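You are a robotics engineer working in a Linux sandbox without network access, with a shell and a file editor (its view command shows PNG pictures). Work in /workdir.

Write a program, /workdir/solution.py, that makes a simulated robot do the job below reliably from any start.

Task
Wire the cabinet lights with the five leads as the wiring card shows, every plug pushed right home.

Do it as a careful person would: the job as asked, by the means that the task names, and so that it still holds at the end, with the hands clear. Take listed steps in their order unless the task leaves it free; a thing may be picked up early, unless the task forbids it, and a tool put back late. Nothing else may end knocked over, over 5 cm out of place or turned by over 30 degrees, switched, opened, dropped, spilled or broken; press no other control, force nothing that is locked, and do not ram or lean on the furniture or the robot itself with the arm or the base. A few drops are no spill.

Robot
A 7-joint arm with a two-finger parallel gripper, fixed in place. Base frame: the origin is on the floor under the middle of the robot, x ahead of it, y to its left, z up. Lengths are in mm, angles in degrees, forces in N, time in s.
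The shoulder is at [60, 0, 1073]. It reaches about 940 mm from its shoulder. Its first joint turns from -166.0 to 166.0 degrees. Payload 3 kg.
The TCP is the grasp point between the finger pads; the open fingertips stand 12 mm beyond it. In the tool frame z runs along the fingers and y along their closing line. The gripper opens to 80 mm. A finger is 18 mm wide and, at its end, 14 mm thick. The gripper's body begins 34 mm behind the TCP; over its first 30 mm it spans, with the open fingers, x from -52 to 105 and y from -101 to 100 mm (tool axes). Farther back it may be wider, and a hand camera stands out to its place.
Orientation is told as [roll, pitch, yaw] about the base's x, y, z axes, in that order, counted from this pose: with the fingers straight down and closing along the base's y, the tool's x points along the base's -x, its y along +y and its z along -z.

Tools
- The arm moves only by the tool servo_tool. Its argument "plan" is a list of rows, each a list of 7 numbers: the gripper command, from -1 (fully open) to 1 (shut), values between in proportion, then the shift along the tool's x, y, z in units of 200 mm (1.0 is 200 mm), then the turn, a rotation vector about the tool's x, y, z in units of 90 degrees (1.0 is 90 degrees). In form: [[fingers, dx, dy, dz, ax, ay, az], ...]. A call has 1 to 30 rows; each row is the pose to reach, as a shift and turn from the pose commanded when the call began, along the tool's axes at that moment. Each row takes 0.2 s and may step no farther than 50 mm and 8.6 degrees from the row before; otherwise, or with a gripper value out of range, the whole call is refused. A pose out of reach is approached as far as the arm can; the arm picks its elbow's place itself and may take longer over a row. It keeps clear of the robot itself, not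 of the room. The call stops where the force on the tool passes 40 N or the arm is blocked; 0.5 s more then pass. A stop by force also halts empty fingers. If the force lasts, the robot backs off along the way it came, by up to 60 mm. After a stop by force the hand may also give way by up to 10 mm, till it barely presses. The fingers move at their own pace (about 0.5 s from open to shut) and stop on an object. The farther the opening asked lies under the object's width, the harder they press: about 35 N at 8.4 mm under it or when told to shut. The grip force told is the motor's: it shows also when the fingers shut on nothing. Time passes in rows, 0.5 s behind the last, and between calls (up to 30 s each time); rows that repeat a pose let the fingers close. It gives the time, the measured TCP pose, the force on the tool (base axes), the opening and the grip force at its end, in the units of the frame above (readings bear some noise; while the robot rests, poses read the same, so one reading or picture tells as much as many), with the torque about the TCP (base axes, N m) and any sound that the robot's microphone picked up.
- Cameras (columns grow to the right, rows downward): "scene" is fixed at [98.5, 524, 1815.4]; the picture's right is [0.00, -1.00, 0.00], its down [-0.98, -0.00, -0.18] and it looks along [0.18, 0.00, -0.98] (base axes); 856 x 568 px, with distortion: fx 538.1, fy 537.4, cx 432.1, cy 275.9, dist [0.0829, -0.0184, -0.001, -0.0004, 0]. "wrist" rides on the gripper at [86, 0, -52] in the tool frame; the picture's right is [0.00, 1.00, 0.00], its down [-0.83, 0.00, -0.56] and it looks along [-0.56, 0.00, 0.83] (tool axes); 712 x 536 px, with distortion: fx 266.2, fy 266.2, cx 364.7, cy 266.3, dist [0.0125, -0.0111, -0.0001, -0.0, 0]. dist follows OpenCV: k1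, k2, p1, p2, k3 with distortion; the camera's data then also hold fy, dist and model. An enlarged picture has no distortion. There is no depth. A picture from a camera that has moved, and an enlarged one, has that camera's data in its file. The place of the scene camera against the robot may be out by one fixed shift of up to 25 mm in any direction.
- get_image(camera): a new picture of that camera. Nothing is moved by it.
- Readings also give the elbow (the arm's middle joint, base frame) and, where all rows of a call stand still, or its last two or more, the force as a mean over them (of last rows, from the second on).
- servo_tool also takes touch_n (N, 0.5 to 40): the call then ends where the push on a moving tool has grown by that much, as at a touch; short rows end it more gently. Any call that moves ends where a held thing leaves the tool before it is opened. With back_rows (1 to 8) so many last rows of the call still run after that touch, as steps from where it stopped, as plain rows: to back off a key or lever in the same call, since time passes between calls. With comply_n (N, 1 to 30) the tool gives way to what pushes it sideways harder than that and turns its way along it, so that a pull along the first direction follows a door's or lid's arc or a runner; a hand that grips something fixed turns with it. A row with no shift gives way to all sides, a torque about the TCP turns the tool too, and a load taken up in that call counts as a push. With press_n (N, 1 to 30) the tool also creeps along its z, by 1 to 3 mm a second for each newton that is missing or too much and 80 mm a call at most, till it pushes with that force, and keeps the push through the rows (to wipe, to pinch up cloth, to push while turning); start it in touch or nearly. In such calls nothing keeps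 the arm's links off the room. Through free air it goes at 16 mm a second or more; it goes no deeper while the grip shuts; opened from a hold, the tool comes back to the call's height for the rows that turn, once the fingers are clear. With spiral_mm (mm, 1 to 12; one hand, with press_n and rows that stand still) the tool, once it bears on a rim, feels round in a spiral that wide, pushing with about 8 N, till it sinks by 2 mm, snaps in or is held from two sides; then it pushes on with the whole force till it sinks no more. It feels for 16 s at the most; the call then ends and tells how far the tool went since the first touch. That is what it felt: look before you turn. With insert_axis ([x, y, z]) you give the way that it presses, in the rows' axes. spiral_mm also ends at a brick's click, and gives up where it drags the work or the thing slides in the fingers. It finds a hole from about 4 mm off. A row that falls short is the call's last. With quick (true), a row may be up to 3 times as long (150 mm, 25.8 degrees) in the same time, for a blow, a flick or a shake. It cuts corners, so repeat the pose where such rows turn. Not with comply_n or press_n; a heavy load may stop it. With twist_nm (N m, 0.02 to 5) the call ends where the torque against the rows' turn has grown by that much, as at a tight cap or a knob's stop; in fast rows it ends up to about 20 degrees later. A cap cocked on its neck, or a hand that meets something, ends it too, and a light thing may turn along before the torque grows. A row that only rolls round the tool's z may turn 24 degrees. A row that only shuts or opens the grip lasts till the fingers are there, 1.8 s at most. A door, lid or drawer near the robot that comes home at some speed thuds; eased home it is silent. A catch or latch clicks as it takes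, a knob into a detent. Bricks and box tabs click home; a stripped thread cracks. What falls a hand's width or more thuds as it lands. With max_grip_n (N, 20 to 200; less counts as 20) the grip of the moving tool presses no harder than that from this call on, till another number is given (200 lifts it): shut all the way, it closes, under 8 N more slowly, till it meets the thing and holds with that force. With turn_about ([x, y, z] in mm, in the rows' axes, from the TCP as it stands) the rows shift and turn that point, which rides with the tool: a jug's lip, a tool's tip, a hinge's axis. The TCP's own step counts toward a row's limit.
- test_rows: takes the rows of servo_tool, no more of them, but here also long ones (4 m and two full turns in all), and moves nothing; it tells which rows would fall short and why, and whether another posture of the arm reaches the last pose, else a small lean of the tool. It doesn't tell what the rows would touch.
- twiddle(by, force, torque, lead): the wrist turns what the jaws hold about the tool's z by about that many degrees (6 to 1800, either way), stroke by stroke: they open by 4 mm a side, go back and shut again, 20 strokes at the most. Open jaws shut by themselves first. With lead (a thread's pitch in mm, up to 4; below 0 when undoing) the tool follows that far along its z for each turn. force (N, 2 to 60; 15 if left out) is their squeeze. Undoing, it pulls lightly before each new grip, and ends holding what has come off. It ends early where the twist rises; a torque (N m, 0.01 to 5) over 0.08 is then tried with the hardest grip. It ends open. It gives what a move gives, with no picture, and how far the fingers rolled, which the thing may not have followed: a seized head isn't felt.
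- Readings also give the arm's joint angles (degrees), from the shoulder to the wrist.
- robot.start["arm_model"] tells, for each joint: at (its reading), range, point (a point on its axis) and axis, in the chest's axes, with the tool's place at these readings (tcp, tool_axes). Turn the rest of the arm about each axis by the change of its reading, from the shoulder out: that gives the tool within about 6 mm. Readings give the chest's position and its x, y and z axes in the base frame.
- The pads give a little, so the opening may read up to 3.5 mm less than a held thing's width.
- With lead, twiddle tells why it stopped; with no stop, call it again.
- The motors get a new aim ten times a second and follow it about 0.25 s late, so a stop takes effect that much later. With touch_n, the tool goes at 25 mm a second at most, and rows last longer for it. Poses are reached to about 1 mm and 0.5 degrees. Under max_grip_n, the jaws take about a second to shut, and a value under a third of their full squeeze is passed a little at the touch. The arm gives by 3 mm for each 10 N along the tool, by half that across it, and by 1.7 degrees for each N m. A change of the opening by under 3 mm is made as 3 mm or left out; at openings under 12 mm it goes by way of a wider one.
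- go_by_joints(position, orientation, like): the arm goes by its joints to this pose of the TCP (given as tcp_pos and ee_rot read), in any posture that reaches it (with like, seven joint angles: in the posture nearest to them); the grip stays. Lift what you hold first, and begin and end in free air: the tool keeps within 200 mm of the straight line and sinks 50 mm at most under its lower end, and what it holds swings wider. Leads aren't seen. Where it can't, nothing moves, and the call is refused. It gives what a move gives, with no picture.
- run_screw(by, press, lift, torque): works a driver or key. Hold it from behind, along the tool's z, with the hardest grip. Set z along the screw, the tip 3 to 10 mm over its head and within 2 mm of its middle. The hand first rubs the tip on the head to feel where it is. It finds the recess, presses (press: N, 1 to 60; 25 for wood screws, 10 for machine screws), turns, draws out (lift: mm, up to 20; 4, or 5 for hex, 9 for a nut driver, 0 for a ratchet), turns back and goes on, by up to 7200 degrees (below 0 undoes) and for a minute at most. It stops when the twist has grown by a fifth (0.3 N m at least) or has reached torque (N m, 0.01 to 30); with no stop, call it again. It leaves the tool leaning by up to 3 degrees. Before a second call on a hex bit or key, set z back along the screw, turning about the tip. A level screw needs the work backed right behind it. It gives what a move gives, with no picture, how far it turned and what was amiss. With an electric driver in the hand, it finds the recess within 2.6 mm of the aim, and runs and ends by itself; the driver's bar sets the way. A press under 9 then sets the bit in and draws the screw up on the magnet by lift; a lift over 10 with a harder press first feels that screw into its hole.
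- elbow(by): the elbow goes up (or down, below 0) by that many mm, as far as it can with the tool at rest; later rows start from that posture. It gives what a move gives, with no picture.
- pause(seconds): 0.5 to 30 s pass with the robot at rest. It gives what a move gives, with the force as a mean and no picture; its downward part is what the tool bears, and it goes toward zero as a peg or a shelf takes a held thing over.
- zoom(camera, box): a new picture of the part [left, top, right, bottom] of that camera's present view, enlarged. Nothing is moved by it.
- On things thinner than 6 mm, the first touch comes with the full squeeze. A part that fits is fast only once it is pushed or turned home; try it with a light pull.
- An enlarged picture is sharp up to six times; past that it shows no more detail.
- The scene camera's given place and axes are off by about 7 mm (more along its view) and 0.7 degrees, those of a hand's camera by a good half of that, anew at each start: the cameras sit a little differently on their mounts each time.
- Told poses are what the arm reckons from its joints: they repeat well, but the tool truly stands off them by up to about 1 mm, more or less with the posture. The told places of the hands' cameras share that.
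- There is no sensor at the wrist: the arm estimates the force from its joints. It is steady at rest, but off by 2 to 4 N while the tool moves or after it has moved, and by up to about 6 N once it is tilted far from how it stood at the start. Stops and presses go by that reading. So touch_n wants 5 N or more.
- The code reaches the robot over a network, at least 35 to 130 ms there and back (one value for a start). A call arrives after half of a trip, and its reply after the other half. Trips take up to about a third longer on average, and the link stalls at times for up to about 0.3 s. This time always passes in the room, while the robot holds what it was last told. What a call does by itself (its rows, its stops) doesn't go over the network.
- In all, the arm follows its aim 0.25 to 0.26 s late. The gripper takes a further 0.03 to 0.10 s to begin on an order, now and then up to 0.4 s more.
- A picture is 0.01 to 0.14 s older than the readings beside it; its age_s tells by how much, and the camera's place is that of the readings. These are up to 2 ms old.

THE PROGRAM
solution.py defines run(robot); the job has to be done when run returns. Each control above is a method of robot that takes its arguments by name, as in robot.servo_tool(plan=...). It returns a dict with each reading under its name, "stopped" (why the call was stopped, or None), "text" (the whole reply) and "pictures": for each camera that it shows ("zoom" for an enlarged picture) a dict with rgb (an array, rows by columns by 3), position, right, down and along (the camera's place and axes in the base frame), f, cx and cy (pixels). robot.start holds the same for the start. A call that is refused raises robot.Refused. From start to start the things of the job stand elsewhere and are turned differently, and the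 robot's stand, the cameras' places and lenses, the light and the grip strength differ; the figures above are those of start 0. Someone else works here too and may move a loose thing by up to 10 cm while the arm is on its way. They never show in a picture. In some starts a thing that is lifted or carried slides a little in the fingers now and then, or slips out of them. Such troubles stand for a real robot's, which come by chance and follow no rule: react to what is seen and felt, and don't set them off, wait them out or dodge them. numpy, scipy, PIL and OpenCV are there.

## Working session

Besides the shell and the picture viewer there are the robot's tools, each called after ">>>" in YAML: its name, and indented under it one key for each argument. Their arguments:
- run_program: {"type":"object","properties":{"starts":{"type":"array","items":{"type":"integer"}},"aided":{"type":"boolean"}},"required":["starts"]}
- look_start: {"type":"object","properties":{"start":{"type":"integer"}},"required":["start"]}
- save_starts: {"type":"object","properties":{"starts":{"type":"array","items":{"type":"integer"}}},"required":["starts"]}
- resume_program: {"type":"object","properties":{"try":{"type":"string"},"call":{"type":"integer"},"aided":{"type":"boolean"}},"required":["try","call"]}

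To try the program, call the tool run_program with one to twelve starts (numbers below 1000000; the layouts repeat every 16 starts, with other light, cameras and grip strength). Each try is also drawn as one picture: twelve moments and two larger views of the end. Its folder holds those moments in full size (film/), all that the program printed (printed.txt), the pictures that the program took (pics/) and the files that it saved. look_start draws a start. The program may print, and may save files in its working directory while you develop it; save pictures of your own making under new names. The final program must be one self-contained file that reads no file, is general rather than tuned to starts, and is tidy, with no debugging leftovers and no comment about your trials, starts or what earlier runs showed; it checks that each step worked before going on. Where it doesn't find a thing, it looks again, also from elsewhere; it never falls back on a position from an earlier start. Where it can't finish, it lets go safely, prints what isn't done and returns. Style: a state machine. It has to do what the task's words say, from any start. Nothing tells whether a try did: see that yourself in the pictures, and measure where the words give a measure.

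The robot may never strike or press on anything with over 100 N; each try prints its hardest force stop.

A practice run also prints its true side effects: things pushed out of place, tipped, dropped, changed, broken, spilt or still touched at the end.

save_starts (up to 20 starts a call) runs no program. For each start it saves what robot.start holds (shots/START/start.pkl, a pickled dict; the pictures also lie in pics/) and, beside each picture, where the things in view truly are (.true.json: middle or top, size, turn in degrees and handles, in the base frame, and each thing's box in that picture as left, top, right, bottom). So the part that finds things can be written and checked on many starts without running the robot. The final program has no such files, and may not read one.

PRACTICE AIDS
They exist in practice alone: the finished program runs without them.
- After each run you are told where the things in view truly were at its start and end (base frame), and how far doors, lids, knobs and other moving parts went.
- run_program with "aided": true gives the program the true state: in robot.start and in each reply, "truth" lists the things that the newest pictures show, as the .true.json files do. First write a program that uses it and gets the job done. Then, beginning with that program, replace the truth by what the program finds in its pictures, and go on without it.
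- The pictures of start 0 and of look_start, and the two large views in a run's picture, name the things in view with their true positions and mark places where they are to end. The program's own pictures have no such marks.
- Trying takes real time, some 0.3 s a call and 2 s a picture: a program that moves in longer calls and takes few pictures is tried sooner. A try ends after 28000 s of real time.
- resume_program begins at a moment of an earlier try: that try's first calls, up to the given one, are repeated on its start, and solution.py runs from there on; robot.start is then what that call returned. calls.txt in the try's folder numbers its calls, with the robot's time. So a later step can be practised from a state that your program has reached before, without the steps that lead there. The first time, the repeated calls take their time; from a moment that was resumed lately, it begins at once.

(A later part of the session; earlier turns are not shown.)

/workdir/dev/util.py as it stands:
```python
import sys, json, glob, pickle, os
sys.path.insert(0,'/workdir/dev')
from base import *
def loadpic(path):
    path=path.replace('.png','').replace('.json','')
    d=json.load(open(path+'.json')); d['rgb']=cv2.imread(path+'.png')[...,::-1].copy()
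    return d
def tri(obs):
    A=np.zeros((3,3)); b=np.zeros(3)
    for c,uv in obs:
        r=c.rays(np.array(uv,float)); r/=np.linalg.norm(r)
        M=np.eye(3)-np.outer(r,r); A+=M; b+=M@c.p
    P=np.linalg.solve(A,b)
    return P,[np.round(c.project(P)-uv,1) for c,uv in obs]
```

View /workdir/dev/a.png

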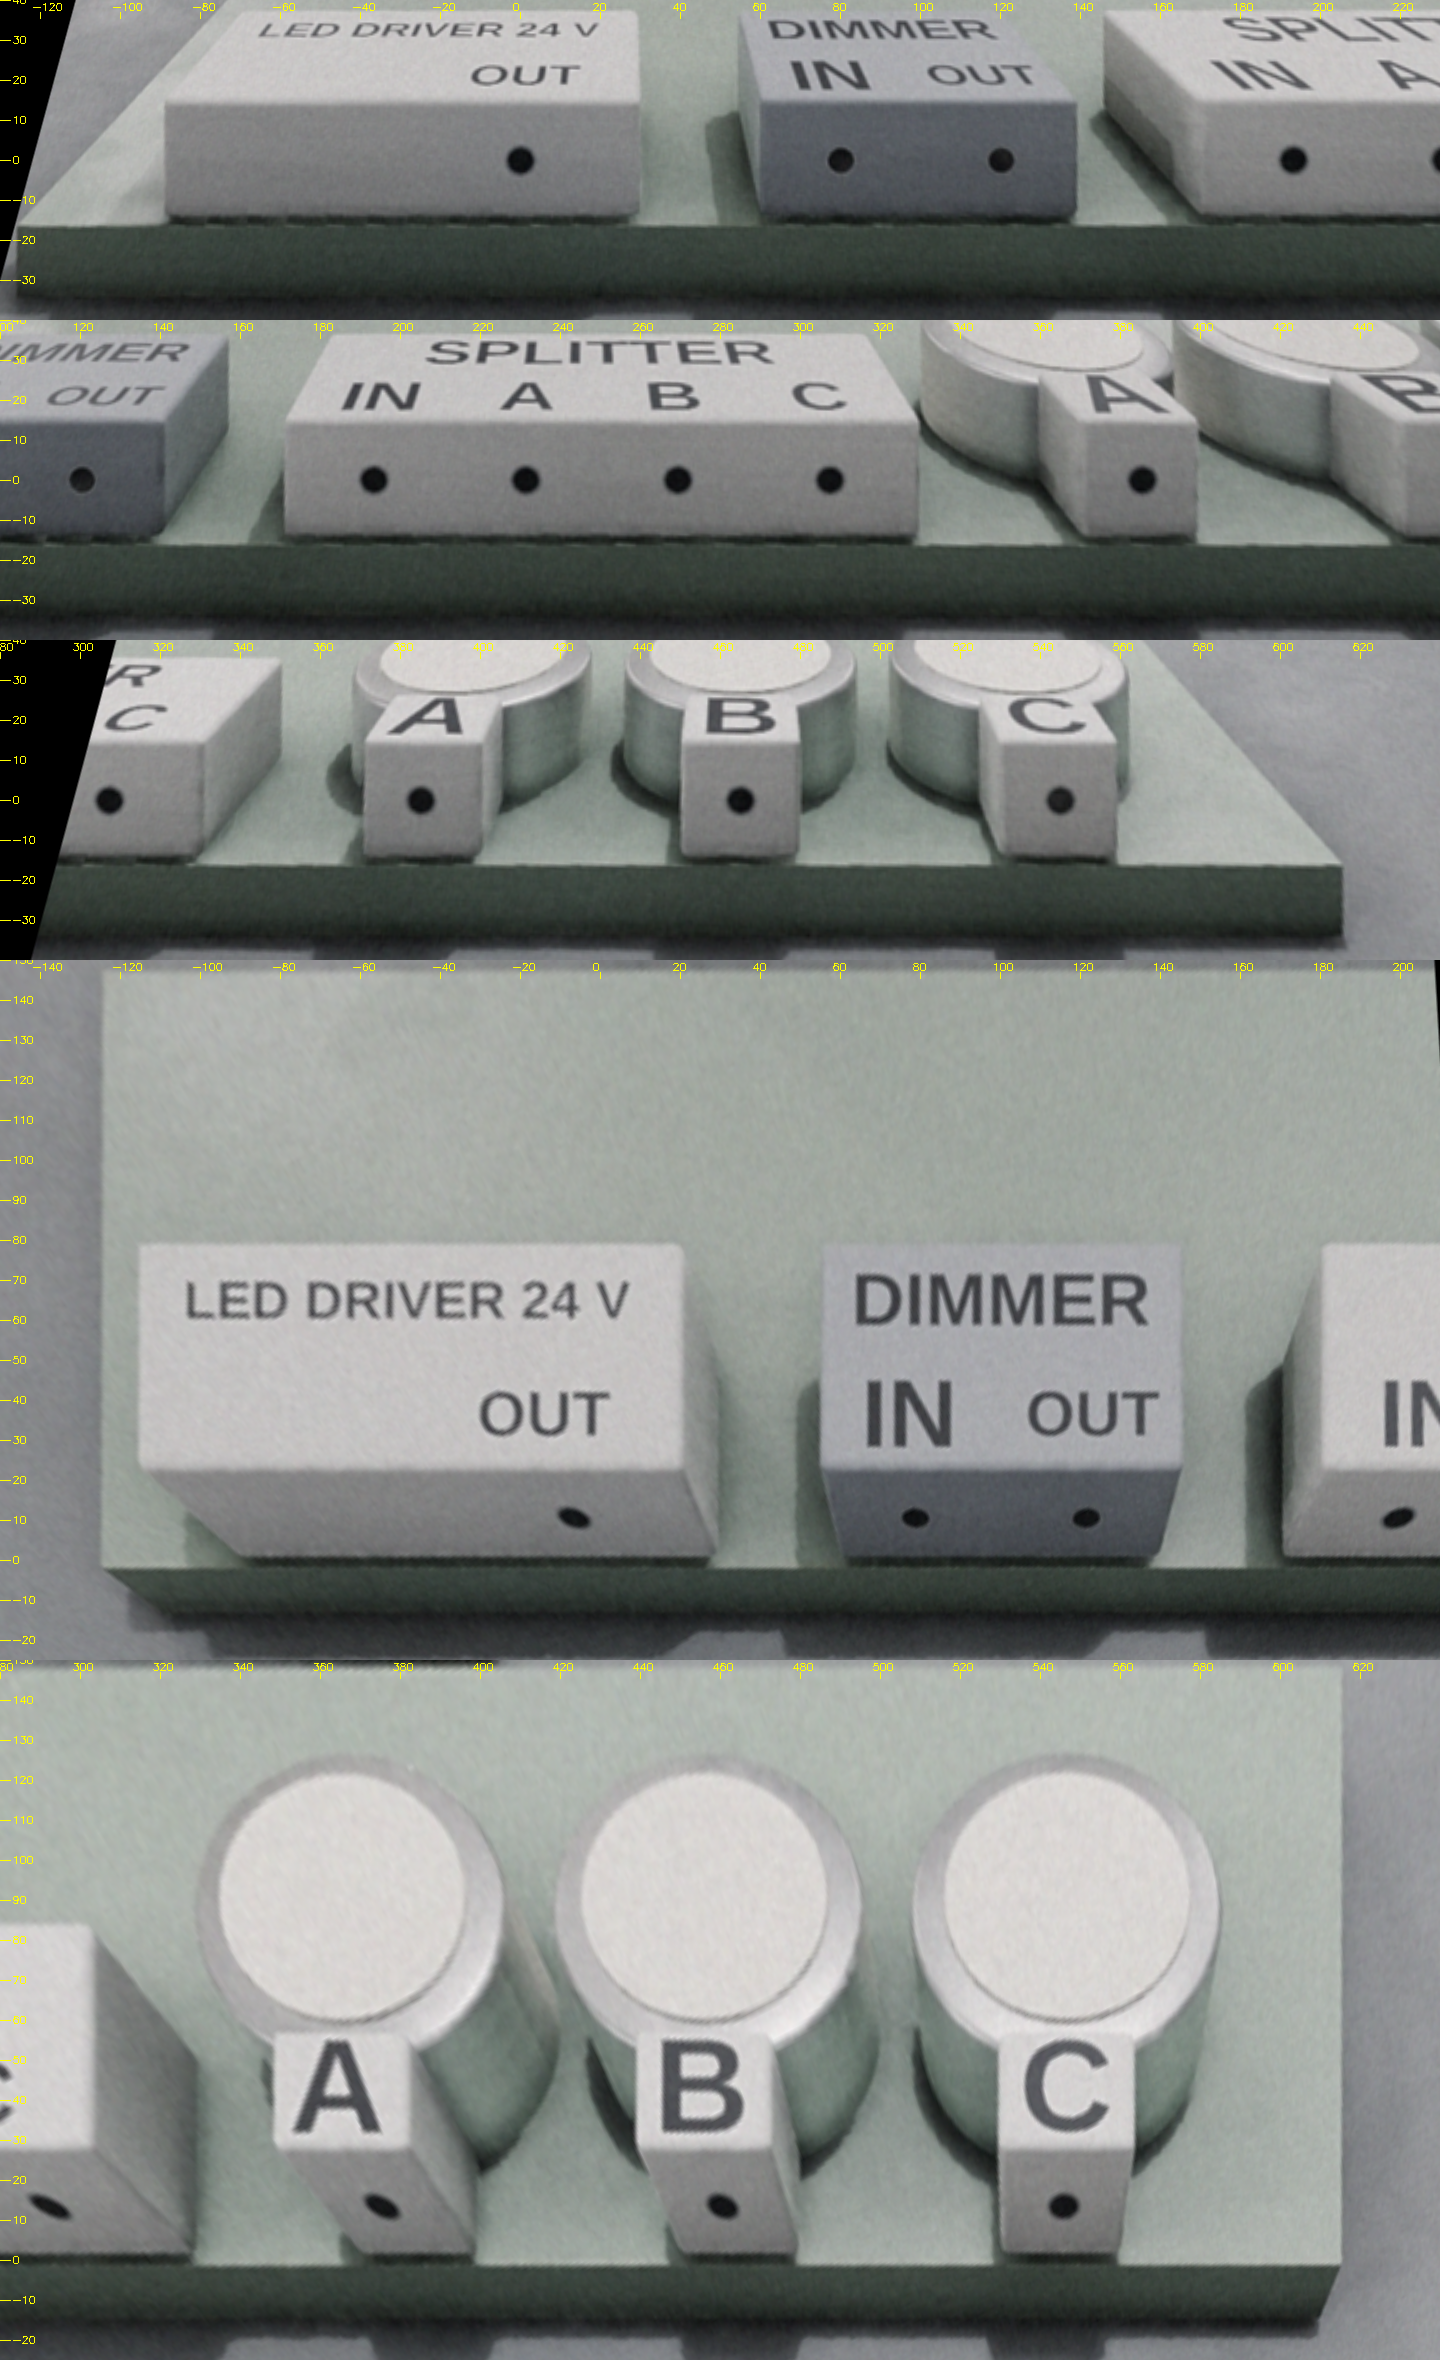

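```bash
cd /workdir; mkdir -p src; cat > src/10_core.py <<'E'
"""Wire the cabinet lights: red, blue and three white leads, as the wiring card shows."""
import itertools
import math

import cv2
import numpy as np
from scipy import ndimage
from scipy.optimize import least_squares
from scipy.spatial import cKDTree
from scipy.spatial.transform import Rotation

UP = np.array([0.0, 0.0, 1.0])
FINGERS_DOWN = np.diag([-1.0, 1.0, -1.0])
SHOULDER = np.array([60.0, 0.0, 1073.0])

# The kit, in the board's frame: the origin is the driver's socket, x runs along the row of
# sockets, y into the sockets and z up.
SOCKETS = {'driver OUT': 0.0, 'dimmer IN': 80.0, 'dimmer OUT': 120.0, 'splitter IN': 193.0,
           'splitter A': 231.0, 'splitter B': 269.0, 'splitter C': 307.0,
           'light A': 385.0, 'light B': 465.0, 'light C': 545.0}
WIRING = [('red', 'driver OUT', 'dimmer IN'), ('blue', 'dimmer OUT', 'splitter IN'),
          ('white', 'splitter A', 'light A'), ('white', 'splitter B', 'light B'),
          ('white', 'splitter C', 'light C')]
TABLE_Z = -33.0
BOARD_BOX = ((-125.0, -2.0, TABLE_Z), (615.0, 148.0, -15.0))
MODULE_BOXES = [((-90.0, 0.0, -15.0), (30.0, 50.0, 15.0)), ((60.0, 0.0, -15.0), (140.0, 50.0, 15.0)),
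                ((170.0, 0.0, -15.0), (330.0, 50.0, 15.0))]
for _x in (385.0, 465.0, 545.0):
    MODULE_BOXES += [((_x - 15, 0.0, -15.0), (_x + 15, 28.0, 15.0)),
                     ((_x - 35, 24.0, -15.0), (_x + 35, 93.0, 18.0))]
BENCH_HEIGHT = 740.0  # only aims the first look; the sockets then give the true height


class Trouble(Exception):
    """A step did not work out."""


# ---------------------------------------------------------------------------------- geometry

def unit(v):
    return v / max(np.linalg.norm(v), 1e-9)


def wrap(degrees):
    return (degrees + 180.0) % 360.0 - 180.0


def heading(v):
    return math.degrees(math.atan2(v[1], v[0]))


def level(degrees):
    """The level unit vector with this heading."""
    return np.array([math.cos(math.radians(degrees)), math.sin(math.radians(degrees)), 0.0])


def turn(vector):
    return Rotation.from_rotvec(vector, degrees=True).as_matrix()


def turn_between(a, b):
    """The rotation vector, in a's own axes and in degrees, that takes frame a to frame b."""
    return Rotation.from_matrix(a.T @ b).as_rotvec(degrees=True)


def frame(yaw, pitch=0.0, roll=0.0):
    """Axes whose x has this heading and dips by pitch."""
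    return Rotation.from_euler('xyz', [roll, pitch, yaw], degrees=True).as_matrix()


def box_corners(box):
    return np.array(list(itertools.product(*zip(*box))), float)


class Board:
    """The board's frame in the robot's base frame."""

    def __init__(self, origin, yaw):
        self.origin = np.array(origin, float)
        self.yaw = yaw  # heading of the way into the sockets
        self.axes = frame(yaw - 90.0)

    def world(self, points):
        return self.origin + np.asarray(points, float) @ self.axes.T

    def local(self, points):
        return (np.asarray(points, float) - self.origin) @ self.axes

    def socket(self, name):
        return self.world([SOCKETS[name], 0.0, 0.0])

    @property
    def table(self):
        return self.origin[2] + TABLE_Z


class View:
    """A picture with its camera; fix corrects the camera's told place and axes."""

    def __init__(self, picture, fix=None):
        self.picture = picture
        self.rgb = picture['rgb']
        left, _, right = np.linalg.svd(np.array([picture['right'], picture['down'], picture['along']], float))
        self.axes = left @ right
        self.eye = np.array(picture['position'], float)
        if fix is not None:
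            self.eye = self.eye + fix[:3] @ self.axes
            self.axes = turn(fix[3:]) @ self.axes
        self.f = picture['f']
        self.matrix = np.array([[self.f, 0, picture['cx']], [0, picture.get('fy') or self.f, picture['cy']], [0, 0, 1]])
        dist = picture.get('dist')
        self.dist = np.zeros(5) if dist is None else np.array(dist, float)

    def project(self, points):
        c = (np.asarray(points, float) - self.eye) @ self.axes.T
        depth = np.maximum(c[..., 2], 1e-3)
        x, y = c[..., 0] / depth, c[..., 1] / depth
        if self.dist.any():
            k1, k2, p1, p2, k3 = self.dist
            r2 = np.minimum(x * x + y * y, 4.0)
            gain = 1 + r2 * (k1 + r2 * (k2 + r2 * k3))
            x, y = (x * gain + 2 * p1 * x * y + p2 * (r2 + 2 * x * x),
                    y * gain + p1 * (r2 + 2 * y * y) + 2 * p2 * x * y)
        k = self.matrix
        return np.stack([k[0, 0] * x + k[0, 2], k[1, 1] * y + k[1, 2]], -1)

    def rays(self, pixels):
        flat = cv2.undistortPoints(np.asarray(pixels, float).reshape(-1, 1, 2), self.matrix, self.dist)[:, 0]
        rays = np.c_[flat, np.ones(len(flat))] @ self.axes
        return (rays / np.linalg.norm(rays, axis=1, keepdims=True)).reshape(np.shape(pixels)[:-1] + (3,))

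    def mm_per_pixel(self, point):
        return ((point - self.eye) @ self.axes[2]) / self.f

    def inside(self, pixels, margin=1):
        rows, cols = self.rgb.shape[:2]
        return ((pixels[..., 0] >= margin) & (pixels[..., 0] <= cols - 1 - margin)
                & (pixels[..., 1] >= margin) & (pixels[..., 1] <= rows - 1 - margin))

    def resample(self, points):
        """The colours seen at a grid of points, and which of the points are in the picture."""
        pixels = np.clip(self.project(points), -1e4, 1e4).astype(np.float32)
        colours = cv2.remap(self.rgb.astype(np.float32), pixels[..., 0], pixels[..., 1], cv2.INTER_LINEAR,
                            borderMode=cv2.BORDER_REPLICATE)
        return colours, self.inside(pixels)


def plane_grid(origin, across, down, xs, ys):
    return origin + xs[None, :, None] * across + ys[:, None, None] * down


def local_peaks(score, size, floor):
    """Row and column of each local maximum over floor, the highest first."""
    rows, cols = np.nonzero((score == ndimage.maximum_filter(score, size)) & (score > floor))
    order = np.argsort(-score[rows, cols])
    return list(zip(rows[order], cols[order]))

E
cat > src/20_board.py <<'E'

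# ------------------------------------------------------------------------- finding the board

def spot_board(view):
    """The board's rough place, from its green outline, and how well that fits."""
    step = 5.0
    xs, ys = np.arange(-900, 1500, step), np.arange(-1400, 1400, step)
    top = BENCH_HEIGHT - TABLE_Z + BOARD_BOX[1][2]
    colours, seen = view.resample(plane_grid(top * UP, level(0), level(90), xs, ys))
    if not seen.any():
        return None, 0.0
    red, green, blue = np.moveaxis(cv2.GaussianBlur(colours, (0, 0), 0.8), -1, 0)
    tint = (green - (red + blue) / 2) / ((red + green + blue) / 3 + 15)
    tint = (np.clip((tint - np.median(tint[seen])) / 0.06, 0, 1) * seen).astype(np.float32)
    reach = np.arange(-420, 421, step)
    middle = np.mean(BOARD_BOX, axis=0)
    near = np.hypot(*np.meshgrid(xs - SHOULDER[0], ys - SHOULDER[1])) < 1000
    best = (0.0, None)
    for yaw in range(-180, 180, 3):
        local = plane_grid(np.zeros(3), level(0), level(90), reach, reach) @ frame(yaw - 90.0) + middle

        def within(box, margin=0.0):
            return np.all((local[..., :2] > np.array(box[0][:2]) - margin)
                          & (local[..., :2] < np.array(box[1][:2]) + margin), -1)

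        paint = within(BOARD_BOX) & ~np.any([within(box) for box in MODULE_BOXES], 0)
        rest = within(BOARD_BOX, 35.0) & ~paint
        kernel = (paint / paint.sum() - rest / rest.sum()).astype(np.float32)
        score = cv2.filter2D(tint, -1, kernel, borderType=cv2.BORDER_CONSTANT)
        facing = np.add.outer((ys - SHOULDER[1]) * level(yaw)[1], (xs - SHOULDER[0]) * level(yaw)[0]) > 150
        score = score * (near & facing)
        row, col = np.unravel_index(score.argmax(), score.shape)
        if score[row, col] > best[0]:
            origin = np.array([xs[col], ys[row], 0.0]) - frame(yaw - 90.0) @ middle
            origin[2] = BENCH_HEIGHT - TABLE_Z
            best = (float(score[row, col]), Board(origin, float(yaw)))
    return best[1], best[0]


def dark_spots(view, board, xs, zs, floor=0.22):
    """Round dark spots on the plane of the sockets, the clearest first, as points on that plane."""
    step = xs[1] - xs[0]
    colours, seen = view.resample(plane_grid(board.origin, board.axes[:, 0], UP, xs, zs))
    shade = np.log(colours.mean(2) + 8)
    x, z = np.meshgrid(*[np.arange(-6.5, 6.51, step)] * 2)
    radius, angle = np.hypot(x, z), np.arctan2(z, x)

    def mean_over(mask):
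        return cv2.filter2D(shade, -1, (mask / mask.sum()).astype(np.float32))

    rim = (radius > 4) & (radius < 6.2)
    sides = np.array([mean_over(rim & (np.cos(angle - k * np.pi / 3) > 0.85)) for k in range(6)])
    sides -= mean_over(radius < 2.9)
    score, weakest = sides.mean(0), sides.min(0)
    seen = ndimage.minimum_filter(seen, int(12 / step), mode='constant')
    spots = []
    for i, j in local_peaks(score, int(6 / step), floor):
        if seen[i, j] and weakest[i, j] > max(floor, 0.5 * score[i, j]):
            fine = [(a - c) / min(2 * (a - 2 * b + c), -1e-9) for a, b, c in (score[i, j - 1:j + 2], score[i - 1:i + 2, j])]
            spots.append(board.world([xs[j] + fine[0] * step, 0.0, zs[i] + fine[1] * step]))
    return spots


def spot_socket(view, board, name, within):
    """Where the view shows this socket's hole on the plane of the sockets, or None."""
    span = np.arange(-within - 7, within + 7.01, 0.25)
    expected = board.socket(name)
    spots = [p for p in dark_spots(view, board, SOCKETS[name] + span, span) if np.linalg.norm(p - expected) < within]
    return spots[0] if spots else None


def match_sockets(view, rough):
    """The board's place from the pattern of its holes in one view, or None."""
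    spots = dark_spots(view, rough, np.arange(-130, 680, 0.5), np.arange(-90, 90, 0.5))[:60]
    if len(spots) < 6:
        return None
    spots = np.array(spots)
    pixels, along = view.project(spots), rough.local(spots)[:, 0]
    rays = spots - view.eye
    rays /= -rays[:, 2:]
    offsets = np.array(list(SOCKETS.values()))
    row = offsets[:, None] * np.array([1.0, 0.0, 0.0])
    tree, best = cKDTree(pixels), (0.0, None)
    for a, b in itertools.combinations(offsets, 2):
        if b - a < 220:
            continue
        for i, j in itertools.product(np.nonzero(abs(along - a) < 90)[0], np.nonzero(abs(along - b) < 90)[0]):
            span = rays[j] - rays[i]
            drop = (b - a) / max(np.linalg.norm(span), 1e-6)
            board = Board(view.eye + rays[i] * drop - a * unit(span), heading(span) + 90.0)
            if abs(wrap(board.yaw - rough.yaw)) < 12 and np.linalg.norm(board.origin - rough.origin) < 150:
                miss = tree.query(view.project(board.world(row)))[0] * view.mm_per_pixel(board.world(row[5]))
                score = np.clip(1 - (miss / 3.0) ** 2, 0, None).sum()
                if score > best[0]:
                    best = (score, board)
    return best[1] if best[0] > 6.5 else None


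def adjust(pictures, board):
    """The board's place and the hand camera's correction that fit the holes in all the pictures."""
    fix = np.zeros(6)
    for within in (13.0, 4.0):
        sightings = []
        for picture in pictures:
            view = View(picture, fix)
            found = {name: spot_socket(view, board, name, within) for name in SOCKETS
                     if unit(board.socket(name) - view.eye) @ board.axes[:, 1] > 0.45}
            found = {name: spot for name, spot in found.items() if spot is not None}
            if found:
                spots = np.array(list(found.values()))
                sightings.append((picture, [[SOCKETS[name], 0, 0] for name in found], view.project(spots),
                                  view.mm_per_pixel(spots)[:, None]))
        if len(sightings) < 4:
            raise Trouble('too few views show the sockets')

        def misses(x):
            trial = Board(x[:3], x[3])
            return np.concatenate([((View(picture, x[4:]).project(trial.world(local)) - pixels) * scale).ravel()
                                   for picture, local, pixels, scale in sightings] + [x[4:7] / 15, x[7:] / 3])

        result = least_squares(misses, np.r_[board.origin, board.yaw, fix], loss='cauchy', f_scale=0.7 if within < 5 else 2.0)
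        board, fix = Board(result.x[:3], result.x[3]), result.x[4:]
    return board, fix, float(np.percentile(abs(result.fun), 80))

E
cat > src/50_arm.py <<'E'

# ------------------------------------------------------------------------------------ the arm

class Pose:
    """A pose of the hand. yaw is not wrapped, so that it also tells which way round the wrist goes.

    With no lean the fingers point down and the camera looks along the heading yaw. lean is a
    rotation vector in the base's axes.
    """

    def __init__(self, tcp, yaw, lean=(0.0, 0.0, 0.0)):
        self.tcp, self.yaw, self.lean = np.array(tcp, float), float(yaw), np.array(lean, float)

    @classmethod
    def pitched(cls, tcp, yaw, pitch):
        return cls(tcp, yaw, pitch * level(yaw + 90.0))

    @classmethod
    def from_axes(cls, tcp, axes, near_yaw):
        swing = np.cross(-UP, axes[:, 2])
        lean = unit(swing) * math.degrees(math.atan2(np.linalg.norm(swing), -axes[2, 2]))
        yaw = heading(-(turn(lean).T @ axes)[:, 0])
        return cls(tcp, near_yaw + wrap(yaw - near_yaw), lean)

    @property
    def axes(self):
        return turn(self.lean) @ frame(self.yaw) @ FINGERS_DOWN

    def point(self, in_tool):
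        return self.tcp + np.asarray(in_tool, float) @ self.axes.T

    def shifted(self, by):
        return Pose(self.tcp + by, self.yaw, self.lean)

    def placing(self, in_tool, at):
        """The pose with these axes that brings a point of the tool to a place."""
        return self.shifted(at - self.point(in_tool))

    def toward(self, other, share, pivot):
        """A pose on the way to another, on which the tool's point pivot goes straight."""
        between = Pose(self.tcp, self.yaw + share * (other.yaw - self.yaw), self.lean + share * (other.lean - self.lean))
        return between.placing(pivot, self.point(pivot) + share * (other.point(pivot) - self.point(pivot)))


def wrist_yaw(yaw, place):
    """The one of yaw's turns that lies in the last joint's range with the hand at this place."""
    middle = heading(place - SHOULDER) + 45.0
    return middle + wrap(yaw - middle)


def opening(width):
    return 1.0 - width / 40.0


SHUT = 1.0


class Arm:
    """Moves by poses in the base frame, and takes the hand camera's pictures."""

    def __init__(self, robot):
        self.robot = robot
        self.reply = robot.start
        self.grip = opening(min(robot.start['gripper_width'], 80.0))
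        self.aim = self.measured(wrist_yaw(robot.start['ee_rot'][2], np.array(robot.start['tcp_pos'])))
        self.heard = ''
        self.fix = None
        self.lens = dict(robot.start['pictures']['wrist'])
        camera = View(self.lens)
        self.eye_in_tool = (camera.eye - self.aim.tcp) @ self.aim.axes
        self.camera_in_tool = camera.axes @ self.aim.axes

    def measured(self, near_yaw=None):
        roll, pitch, yaw = self.reply['ee_rot']
        return Pose.from_axes(self.reply['tcp_pos'], frame(yaw, pitch, roll) @ FINGERS_DOWN,
                              self.aim.yaw if near_yaw is None else near_yaw)

    @property
    def width(self):
        return self.reply['gripper_width']

    @property
    def force(self):
        return np.array(self.reply['wrist_force'], float)

    def rows(self, poses):
        axes = self.aim.axes
        return [[float(v) for v in (self.grip, *((pose.tcp - self.aim.tcp) @ axes / 200),
                                    *(turn_between(axes, pose.axes) / 90))] for pose in poses]

    def path(self, goals, step, swing, pivot):
        poses, start = [], self.aim
        for goal in goals:
            angle = abs(goal.yaw - start.yaw) + np.linalg.norm(goal.lean - start.lean)
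            way = np.linalg.norm(goal.point(pivot) - start.point(pivot)) + math.radians(angle) * np.linalg.norm(pivot)
            count = max(1, math.ceil(way / step), math.ceil(angle / swing))
            poses += [start.toward(goal, k / count, pivot) for k in range(1, count + 1)]
            start = goal
        return poses

    def move(self, *goals, grip=None, step=40.0, swing=8.0, rest=0, pivot=(0.0, 0.0, 0.0), **options):
        """Goes through the poses. False if the robot stopped on the way."""
        if grip is not None:
            self.grip = grip
        poses = self.path(goals or [self.aim], step, swing, np.array(pivot))
        poses += poses[-1:] * rest
        self.heard = ''
        while poses:
            count = 1
            while count < min(30, len(poses)) and abs(poses[count].yaw - self.aim.yaw) < 150:
                count += 1
            part, poses = poses[:count], poses[count:]
            self.reply = self.robot.servo_tool(plan=self.rows(part), **options)
            self.heard += str(self.reply.get('heard') or '')
            if self.reply['stopped']:
                here = self.measured(min(part, key=lambda pose: np.linalg.norm(pose.tcp - self.reply['tcp_pos'])).yaw)
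                fine = self.path(part, 0.2 if step < 5 else 2.0, 1.0, np.zeros(3))
                self.aim = min([self.aim] + fine, key=lambda pose: self.gap(pose, here))
                return False
            self.aim = part[-1]
        return True

    @staticmethod
    def gap(a, b):
        """How far two poses are apart, a degree counted as 1.5 mm."""
        return math.hypot(np.linalg.norm(a.tcp - b.tcp), 1.5 * np.linalg.norm(turn_between(a.axes, b.axes)))

    def travel(self, *goals, **options):
        """Moves through free air and checks by the readings that the hand arrived."""
        for _ in range(2):
            went = self.move(*goals, **options)
            here = self.measured()
            if went and self.gap(here, goals[-1]) < 2.2:
                return True
            if not went:
                return False
            self.aim, goals = here, goals[-1:]
        return self.gap(here, goals[-1]) < 4.0

    def in_reach(self, *goals):
        poses = self.path(goals, 150.0, 40.0, np.zeros(3))[-30:]
        return 'every row is in reach' in self.robot.test_rows(plan=self.rows(poses))['text']

    def eye_at(self, eye, yaw, pitch):
        """The hand's pose that puts its camera there."""
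        return Pose.pitched(eye, wrist_yaw(yaw, eye), pitch).placing(self.eye_in_tool, eye)

    def camera(self):
        """The hand camera as it stands now, without a new picture."""
        here = self.measured()
        right, down, along = self.camera_in_tool @ here.axes.T
        return View(dict(self.lens, position=here.point(self.eye_in_tool), right=right, down=down, along=along), self.fix)

    def look(self, points):
        """An enlarged picture of the part of the hand camera's view that holds these points."""
        rows, cols = self.lens['rgb'].shape[:2]
        pixels = np.clip(self.camera().project(points), 0, [cols, rows])
        low, high = pixels.min(0), pixels.max(0)
        half = np.minimum(np.maximum((high - low) / 2, [cols / 12, rows / 12]), [cols / 2, rows / 2])
        middle = np.clip((low + high) / 2, half, [cols, rows] - half)
        box = [int(round(v)) for v in (*(middle - half), *(middle + half))]
        return View(self.robot.zoom(camera='wrist', box=box)['pictures']['zoom'], self.fix)

E
cat > dev/t4.py <<'E'
from util import *
import time
exec(''.join(open(f).read() for f in sorted(glob.glob('/workdir/src/[12]*.py'))))
for i in sorted(int(x) for x in os.listdir('/workdir/shots')):
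    s=pickle.load(open(f'/workdir/shots/{i}/start.pkl','rb')); t=time.time()
    b,sc=spot_board(View(s['pictures']['scene'])); t=time.time()-t
    w=s['pictures']['wrist']
    print(i,b.origin.round(),b.yaw,round(sc,2),round(t,1),(np.array(w['position'])-s['tcp_pos']).round(1),w['along'],w['cx'],w['cy'])
E
cd dev; python3 t4.py
```

```text
0 [265. 672. 773.] 45.0 0.43 2.8 [-85.1  -0.8  52.1] [ 5.607e-01  2.000e-04 -8.280e-01] 364.7 266.3
1 [300. 607. 773.] 45.0 0.51 2.9 [-86.    0.9  52.1] [ 5.614e-01 -8.000e-04 -8.275e-01] 364.7 266.3
2 [250. 682. 773.] 45.0 0.47 2.8 [-86.   -1.1  51.9] [ 5.616e-01 -6.000e-04 -8.274e-01] 364.7 266.3
3 [320. 577. 773.] 45.0 0.38 2.9 [-85.7   0.8  51.9] [ 5.627e-01  1.000e-04 -8.267e-01] 364.7 266.3
4 [275. 782. 773.] 45.0 0.48 2.9 [-87.5   0.9  52. ] [ 0.5595  0.0009 -0.8289] 364.7 266.3
5 [290. 737. 773.] 45.0 0.57 2.7 [-87.5   0.1  51.8] [ 5.622e-01  8.000e-04 -8.270e-01] 364.7 266.3
6 [335. 617. 773.] 45.0 0.45 2.6 [-86.7  -0.8  52.1] [ 0.5609  0.0013 -0.8279] 364.7 266.3
7 [230. 547. 773.] 45.0 0.64 2.7 [-86.8  -0.8  51.9] [ 5.636e-01 -8.000e-04 -8.260e-01] 364.7 266.3
8 [325. 652. 773.] 45.0 0.45 2.6 [-85.2   1.3  51. ] [ 0.5636  0.0009 -0.826 ] 364.7 266.3
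9 [320. 682. 773.] 45.0 0.48 2.5 [-86.8   1.5  51.6] [ 0.5624  0.0015 -0.8268] 364.7 266.3
10 [400. 622. 773.] 45.0 0.46 2.5 [-84.9  -0.3  52. ] [ 5.626e-01 -2.000e-04 -8.267e-01] 364.7 266.3
11 [225. 637. 773.] 45.0 0.45 2.5 [-85.5  -1.1  51.8] [ 5.622e-01 -8.000e-04 -8.271e-01] 364.7 266.3
12 [285. 617. 773.] 45.0 0.51 2.5 [-85.3   0.8  51.9] [ 0.5621 -0.0016 -0.827 ] 364.7 266.3
13 [370. 712. 773.] 45.0 0.45 2.5 [-85.2  -0.4  51.7] [ 5.622e-01  7.000e-04 -8.270e-01] 364.7 266.3
14 [305. 632. 773.] 45.0 0.42 2.5 [-86.9   1.3  52. ] [ 0.5612  0.0011 -0.8277] 364.7 266.3
15 [290. 607. 773.] 45.0 0.52 2.6 [-85.2  -0.1  51.8] [ 5.621e-01  3.000e-04 -8.270e-01] 364.7 266.3
16 [270. 692. 773.] 45.0 0.39 2.5 [-85.7   0.8  52. ] [ 5.626e-01 -3.000e-04 -8.268e-01] 364.7 266.3
17 [270. 637. 773.] 45.0 0.51 2.6 [-87.6   0.8  51.8] [ 5.627e-01 -1.000e-04 -8.266e-01] 364.7 266.3
18 [265. 682. 773.] 45.0 0.36 2.6 [-86.4  -0.9  51.7] [ 5.617e-01  5.000e-04 -8.273e-01] 364.7 266.3
19 [315. 617. 773.] 45.0 0.47 2.8 [-87.1   1.1  51.8] [ 5.612e-01  4.000e-04 -8.277e-01] 364.7 266.3
20 [285. 772. 773.] 45.0 0.48 2.7 [-86.9   1.4  51.8] [ 0.5614  0.0014 -0.8276] 364.7 266.3
21 [320. 712. 773.] 45.0 0.36 2.6 [-87.8  -0.3  51.5] [ 5.622e-01  1.000e-04 -8.270e-01] 364.7 266.3
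22 [350. 652. 773.] 45.0 0.5 2.6 [-89.3   1.   50.6] [ 5.626e-01  8.000e-04 -8.267e-01] 364.7 266.3
23 [280. 577. 773.] 45.0 0.56 2.7 [-87.1   0.7  52.1] [ 0.5613  0.0018 -0.8276] 364.7 266.3
24 [315. 637. 773.] 45.0 0.3 2.7 [-86.   -0.8  51.9] [ 5.632e-01  7.000e-04 -8.263e-01] 364.7 266.3
25 [310. 662. 773.] 45.0 0.48 2.7 [-86.5   1.6  52. ] [ 5.605e-01 -7.000e-04 -8.282e-01] 364.7 266.3
26 [385. 657. 773.] 45.0 0.49 2.8 [-86.5   0.8  51.9] [ 5.636e-01 -4.000e-04 -8.261e-01] 364.7 266.3
27 [235. 637. 773.] 45.0 0.4 2.7 [-86.   -1.5  51.5] [ 5.627e-01 -7.000e-04 -8.266e-01] 364.7 266.3
28 [285. 602. 773.] 45.0 0.46 2.7 [-85.3   1.2  52. ] [ 0.5616 -0.0028 -0.8274] 364.7 266.3
29 [370. 727. 773.] 45.0 0.6 2.7 [-86.8  -1.7  51.7] [ 0.5634  0.0009 -0.8261] 364.7 266.3
30 [240. 632. 773.] 45.0 0.38 2.7 [-87.3  -1.   52. ] [ 0.5614 -0.0021 -0.8275] 364.7 266.3
31 [280. 612. 773.] 45.0 0.43 2.8 [-85.5   1.3  52. ] [ 5.627e-01  1.000e-04 -8.267e-01] 364.7 266.3
35 [300. 587. 773.] 45.0 0.45 2.5 [-86.9  -1.5  52. ] [ 0.5641  0.0019 -0.8257] 364.7 266.3
40 [315. 657. 773.] 45.0 0.51 2.5 [-86.6  -1.2  52.3] [ 5.613e-01  7.000e-04 -8.277e-01] 364.7 266.3
45 [390. 707. 773.] 45.0 0.57 2.4 [-85.   -0.1  52. ] [ 5.622e-01 -7.000e-04 -8.270e-01] 364.7 266.3
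47 [265. 612. 773.] 45.0 0.42 2.4 [-86.4  -1.1  52. ] [ 0.5613  0.001  -0.8276] 364.7 266.3
```

```bash
cd /workdir; cat > dev/exp_survey.py <<'E'

import pickle, time
def calibrate(robot, arm):
    rough, score = spot_board(View(robot.start['pictures']['scene']))
    row = lambda b, lo, hi, m: b.world(box_corners(((lo, 0, -m), (hi, 0, m))))
    arm.travel(arm.eye_at(rough.world([272, -230, 250]), rough.yaw, 0), rest=1)
    first = arm.look(row(rough, -100, 645, 70))
    board = match_sockets(first, rough)
    print('rough', rough.origin.round(), rough.yaw, 'first', board.origin.round(1), round(board.yaw, 2))
    pictures = [first.picture]
    for x, side, dip, pitch in ((60, 0, 28, -22), (80, -38, 42, -5), (250, 38, 42, -5), (270, 0, 50, 12), (460, -38, 42, -5), (460, 0, 28, -22), (400, 38, 42, -5)):
        middle = board.world([x, 0, 0])
        pose = arm.eye_at(middle - 190 * frame(board.yaw + side, dip)[:, 0], board.yaw + side, pitch)
        ok = arm.travel(pose, rest=1)
        print(ok, arm.reply['joint angles'])
        pictures.append(arm.look(row(board, max(x - 100, -25), min(x + 100, 570), 30)).picture)
    t = time.time()
    board, arm.fix, miss = adjust(pictures, board)
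    print('board', board.origin.round(1), round(board.yaw, 2), arm.fix.round(2), round(miss, 2), round(time.time() - t, 1))
    return board

def run(robot):
    t0 = time.time()
    arm = Arm(robot)
    board = calibrate(robot, arm)
    ok = arm.travel(arm.eye_at(board.world([290, -170, 440]), board.yaw, 18), rest=1)
    print(ok, arm.reply['joint angles'])
    views = [arm.look(board.world(box_corners(((a, -330, TABLE_Z), (b, 70, TABLE_Z))))) for a, b in ((-250, 300), (280, 830))]
    truth = robot.get_image(camera='wrist').get('truth')
    pickle.dump(dict(origin=board.origin, yaw=board.yaw, fix=arm.fix, pics=[v.picture for v in views], truth=truth), open('survey.pkl', 'wb'))
    print('real', time.time() - t0)
E
cat src/10*.py src/20*.py src/50*.py dev/exp_survey.py > solution.py
```

```text
(no output)
```

>>> run_program:
  starts: [7,8,13,14]
  aided: true

```text
start 7: the program ran to its end; ended at 27 s after 20 calls; force stops 0; side effects: none; picture: runs/008_start7/film.png
truly, at the start (base frame, mm): red lead middle [59.0, 559.0, 743.0]; red plug middle [128.0, 552.0, 747.0], turned -121.0 degrees; red plug middle [98.0, 502.0, 747.0], turned -121.0 degrees; blue lead middle [153.0, 376.0, 743.0]; blue plug middle [220.0, 358.0, 747.0], turned -130.0 degrees; blue plug middle [183.0, 313.0, 747.0], turned -130.0 degrees; white lead middle [305.0, 460.0, 743.0]; white plug middle [374.0, 381.0, 747.0], turned -161.0 degrees; white plug middle [319.0, 362.0, 747.0], turned -161.0 degrees; white lead middle [435.0, 248.0, 743.0]; white plug middle [503.0, 172.0, 747.0], turned -155.0 degrees; white plug middle [450.0, 147.0, 747.0], turned -155.0 degrees; white lead middle [476.0, 26.0, 743.0]; white plug middle [578.0, 32.0, 747.0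], turned -103.0 degrees; white plug middle [564.0, -25.0, 747.0], turned -103.0 degrees
truly, at the end (base frame, mm): red lead middle [59.0, 559.0, 743.0]; red plug middle [128.0, 552.0, 747.0], turned -121.0 degrees; red plug middle [98.0, 502.0, 747.0], turned -121.0 degrees; blue lead middle [153.0, 376.0, 743.0]; blue plug middle [220.0, 358.0, 747.0], turned -130.0 degrees; blue plug middle [183.0, 313.0, 747.0], turned -130.0 degrees; white lead middle [305.0, 460.0, 743.0]; white plug middle [374.0, 381.0, 747.0], turned -161.0 degrees; white plug middle [319.0, 362.0, 747.0], turned -161.0 degrees; white lead middle [435.0, 248.0, 743.0]; white plug middle [503.0, 172.0, 747.0], turned -155.0 degrees; white plug middle [450.0, 147.0, 747.0], turned -155.0 degrees; white lead middle [476.0, 26.0, 743.0]; white plug middle [578.0, 32.0, 747.0], turned -103.0 degrees; white plug middle [564.0, -25.0, 747.0], turned -103.0 degrees
rough [230. 547. 773.] 45.0 first [275.7 552.4 765.3] 44.74
True [78.8, 18.2, -19.7, 141.6, -58.6, 0.2, 74.8]
True [60.0, 19.2, 5.6, 131.3, -13.0, 27.7, 69.9]
True [17.2, 15.8, 21.2, 139.3, -5.4, 22.5, -40.4]
True [28.2, 19.1, 13.0, 129.6, -7.2, 43.9, 2.2]
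True [22.3, 18.4, 1.8, 133.5, -5.2, 23.5, 21.8]
True [-14.8, 21.8, 31.6, 144.4, 0.5, -2.0, -32.0]
True [-8.0, 21.9, 29.8, 131.5, -13.8, 27.7, -50.5]
board [272.4 546.7 772.8] 44.99 [-1.38  2.09 -9.31 -0.35  0.05  0.18] 0.14 2.3
True [-2.8, -13.4, 38.2, 117.9, 4.5, 90.3, -12.0]
real 30.403839111328125

start 8: the program ran to its end; ended at 27 s after 20 calls; force stops 0; side effects: none; picture: runs/008_start8/film.png
truly, at the start (base frame, mm): red lead middle [88.0, 662.0, 743.0]; red plug middle [151.0, 633.0, 747.0], turned -139.0 degrees; red plug middle [107.0, 595.0, 747.0], turned -139.0 degrees; blue lead middle [247.0, 479.0, 743.0]; blue plug middle [314.0, 457.0, 747.0], turned -133.0 degrees; blue plug middle [274.0, 415.0, 747.0], turned -133.0 degrees; white lead middle [335.0, 496.0, 743.0]; white plug middle [414.0, 435.0, 747.0], turned -141.0 degrees; white plug middle [369.0, 398.0, 747.0], turned -141.0 degrees; white lead middle [452.0, 283.0, 743.0]; white plug middle [554.0, 290.0, 747.0], turned -103.0 degrees; white plug middle [541.0, 233.0, 747.0], turned -103.0 degrees; white lead middle [691.0, 190.0, 743.0]; white plug middle [793.0, 197.0, 747.0], turned -103.0 degrees; white plug middle [780.0, 141.0, 747.0], turned -103.0 degrees
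truly, at the end (base frame, mm): red lead middle [88.0, 662.0, 743.0]; red plug middle [151.0, 633.0, 747.0], turned -139.0 degrees; red plug middle [107.0, 595.0, 747.0], turned -139.0 degrees; blue lead middle [247.0, 479.0, 743.0]; blue plug middle [314.0, 457.0, 747.0], turned -133.0 degrees; blue plug middle [274.0, 415.0, 747.0], turned -133.0 degrees; white lead middle [335.0, 496.0, 743.0]; white plug middle [414.0, 435.0, 747.0], turned -141.0 degrees; white plug middle [369.0, 398.0, 747.0], turned -141.0 degrees; white lead middle [452.0, 283.0, 743.0]; white plug middle [554.0, 290.0, 747.0], turned -103.0 degrees; white plug middle [541.0, 233.0, 747.0], turned -103.0 degrees; white lead middle [691.0, 190.0, 743.0]; white plug middle [793.0, 197.0, 747.0], turned -103.0 degrees; white plug middle [780.0, 141.0, 747.0], turned -103.0 degrees
rough [325. 652. 773.] 45.0 first [312.7 660.7 766.3] 45.29
True [77.9, 28.8, -12.6, 124.9, -20.1, 6.8, 42.0]
True [74.0, 33.4, -7.2, 106.6, -0.6, 37.6, 61.3]
True [34.4, 27.5, 10.7, 118.0, -3.6, 31.0, -36.7]
True [44.1, 32.1, 2.7, 106.4, -1.5, 53.3, 2.1]
True [40.8, 29.2, -8.7, 114.7, 4.2, 32.1, 22.7]
True [12.7, 27.5, 15.5, 129.1, 7.1, 3.4, -27.0]
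True [15.2, 30.6, 16.2, 113.3, -7.2, 34.2, -48.5]
board [308.3 655.1 773.6] 44.98 [ -1.31  -2.57 -10.72  -0.07  -0.05  -0.23] 0.19 2.2
True [26.9, 7.5, 19.0, 97.0, -1.9, 93.8, 1.3]
real 30.44692635536194

start 13: the program ran to its end; ended at 27 s after 20 calls; force stops 0; side effects: none; picture: runs/008_start13/film.png
truly, at the start (base frame, mm): red lead middle [203.0, 793.0, 743.0]; red plug middle [256.0, 749.0, 747.0], turned -155.0 degrees; red plug middle [204.0, 724.0, 747.0], turned -155.0 degrees; blue lead middle [288.0, 675.0, 743.0]; blue plug middle [357.0, 684.0, 747.0], turned -108.0 degrees; blue plug middle [339.0, 629.0, 747.0], turned -108.0 degrees; white lead middle [383.0, 573.0, 743.0]; white plug middle [484.0, 560.0, 747.0], turned -114.0 degrees; white plug middle [461.0, 507.0, 747.0], turned -114.0 degrees; white lead middle [545.0, 443.0, 743.0]; white plug middle [602.0, 359.0, 747.0], turned -163.0 degrees; white plug middle [547.0, 342.0, 747.0], turned -163.0 degrees; white lead middle [788.0, 285.0, 743.0]; white plug middle [888.0, 281.0, 747.0], turned -156.0 degrees; white plug middle [835.0, 257.0, 747.0], turned -156.0 degrees
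truly, at the end (base frame, mm): red lead middle [203.0, 793.0, 743.0]; red plug middle [256.0, 749.0, 747.0], turned -155.0 degrees; red plug middle [204.0, 724.0, 747.0], turned -155.0 degrees; blue lead middle [288.0, 675.0, 743.0]; blue plug middle [357.0, 684.0, 747.0], turned -108.0 degrees; blue plug middle [339.0, 629.0, 747.0], turned -108.0 degrees; white lead middle [383.0, 573.0, 743.0]; white plug middle [484.0, 560.0, 747.0], turned -114.0 degrees; white plug middle [461.0, 507.0, 747.0], turned -114.0 degrees; white lead middle [545.0, 443.0, 743.0]; white plug middle [602.0, 359.0, 747.0], turned -163.0 degrees; white plug middle [547.0, 342.0, 747.0], turned -163.0 degrees; white lead middle [788.0, 285.0, 743.0]; white plug middle [888.0, 281.0, 747.0], turned -156.0 degrees; white plug middle [835.0, 257.0, 747.0], turned -156.0 degrees
rough [370. 712. 773.] 45.0 first [380.  724.1 774.8] 44.84
True [74.2, 38.2, -10.8, 106.3, -5.1, 15.5, 26.4]
True [74.5, 47.3, -13.0, 81.3, 7.0, 49.8, 54.6]
True [42.2, 38.7, 3.1, 95.6, 1.8, 41.7, -39.6]
True [50.0, 46.5, -4.9, 79.5, 4.0, 66.2, -0.6]
True [46.9, 42.1, -15.4, 91.8, 11.3, 43.1, 21.1]
True [26.8, 35.6, 4.4, 110.4, 13.9, 13.0, -27.9]
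True [27.1, 41.6, 6.6, 90.7, -0.8, 44.4, -50.4]
board [379.7 723.8 773.1] 44.96 [-0.41 -3.    2.02  0.36 -0.04  0.09] 0.14 1.8
True [43.6, 28.3, 1.5, 66.5, -0.7, 103.0, 0.1]
real 29.698031663894653

start 14: the program ran to its end; ended at 28 s after 20 calls; force stops 0; side effects: none; picture: runs/008_start14/film.png
truly, at the start (base frame, mm): red lead middle [65.0, 617.0, 743.0]; red plug middle [134.0, 617.0, 747.0], turned -115.0 degrees; red plug middle [109.0, 565.0, 747.0], turned -115.0 degrees; blue lead middle [182.0, 619.0, 743.0]; blue plug middle [240.0, 580.0, 747.0], turned -150.0 degrees; blue plug middle [190.0, 550.0, 747.0], turned -149.0 degrees; white lead middle [295.0, 437.0, 743.0]; white plug middle [387.0, 393.0, 747.0], turned -132.0 degrees; white plug middle [348.0, 351.0, 747.0], turned -132.0 degrees; white lead middle [434.0, 305.0, 743.0]; white plug middle [513.0, 240.0, 747.0], turned -146.0 degrees; white plug middle [465.0, 208.0, 747.0], turned -146.0 degrees; white lead middle [554.0, 239.0, 743.0]; white plug middle [588.0, 146.0, 747.0], turned -171.0 degrees; white plug middle [530.0, 137.0, 747.0], turned -171.0 degrees
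truly, at the end (base frame, mm): red lead middle [65.0, 617.0, 743.0]; red plug middle [134.0, 617.0, 747.0], turned -115.0 degrees; red plug middle [109.0, 565.0, 747.0], turned -115.0 degrees; blue lead middle [182.0, 619.0, 743.0]; blue plug middle [240.0, 580.0, 747.0], turned -150.0 degrees; blue plug middle [190.0, 550.0, 747.0], turned -149.0 degrees; white lead middle [295.0, 437.0, 743.0]; white plug middle [387.0, 393.0, 747.0], turned -132.0 degrees; white plug middle [348.0, 351.0, 747.0], turned -132.0 degrees; white lead middle [434.0, 305.0, 743.0]; white plug middle [513.0, 240.0, 747.0], turned -146.0 degrees; white plug middle [465.0, 208.0, 747.0], turned -146.0 degrees; white lead middle [554.0, 239.0, 743.0]; white plug middle [588.0, 146.0, 747.0], turned -171.0 degrees; white plug middle [530.0, 137.0, 747.0], turned -171.0 degrees
rough [305. 632. 773.] 45.0 first [273.3 619.2 772.6] 45.43
True [92.8, 23.6, -23.8, 135.9, -9.9, 2.7, 36.9]
True [87.9, 26.9, -18.9, 118.8, 6.9, 33.6, 57.8]
True [49.0, 19.4, -3.5, 129.6, 9.5, 27.3, -46.0]
True [59.6, 24.7, -13.2, 119.1, 7.5, 49.2, -4.0]
True [53.5, 23.2, -21.9, 126.1, 13.6, 28.4, 14.3]
True [14.0, 21.0, 16.0, 137.3, 34.3, 1.6, -51.6]
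True [29.2, 22.1, 0.6, 124.8, 7.6, 30.4, -60.1]
board [272.  620.2 773.4] 44.96 [ 1.75 -1.69 -2.1   0.    0.06 -0.39] 0.13 2.3
True [40.7, -1.7, 4.1, 108.2, -0.2, 91.4, 0.0]
real 30.52384042739868
```

```bash
cd /workdir; ls runs; ls $(ls -d runs/* | tail -1)
```

```text
002_start1
003_start0
004_start0
005_start0
006_start0
008_start13
008_start14
008_start7
008_start8
calls.txt
film
film.png
pics
printed.txt
solution.py
survey.pkl
```

```bash
cd /workdir/dev; cat > lib.py <<'E'
import sys, json, glob, pickle, os, time
exec(''.join(open(f).read() for f in sorted(glob.glob('/workdir/src/[1-8]*.py'))))
def loadpic(path):
    path=path.replace('.png','').replace('.json','')
    d=json.load(open(path+'.json')); d['rgb']=cv2.imread(path+'.png')[...,::-1].copy()
    return d
E
cat > t5.py <<'E'
from lib import *
ims=[]
for d in sorted(glob.glob('/workdir/runs/008*')):
    s=pickle.load(open(d+'/survey.pkl','rb')); b=Board(s['origin'],s['yaw'])
    G=plane_grid(b.world([0,0,-28]),b.axes[:,0],b.axes[:,1],np.arange(-250,830,1.),np.arange(70,-330,-1.))
    out=np.zeros(G.shape,np.float32)
    for p in s['pics']:
        v=View(p,s['fix']); c,m=v.resample(G); out[m]=c[m]; print(v.rgb.shape,v.f)
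    ims.append(out)
cv2.imwrite('a.png',np.vstack(ims)[...,::-1])
E
python3 t5.py
```

```text
(539, 712, 3) 524.1
(539, 712, 3) 522.5
(539, 712, 3) 528.5
(539, 712, 3) 536.6
(539, 712, 3) 538.5
(539, 712, 3) 546.7
(539, 712, 3) 546.8
(539, 712, 3) 540.7[ WARN:0@0.653] global loadsave.cpp:1063 imwrite_ Unsupported depth image for selected encoder is fallbacked to CV_8U.
```

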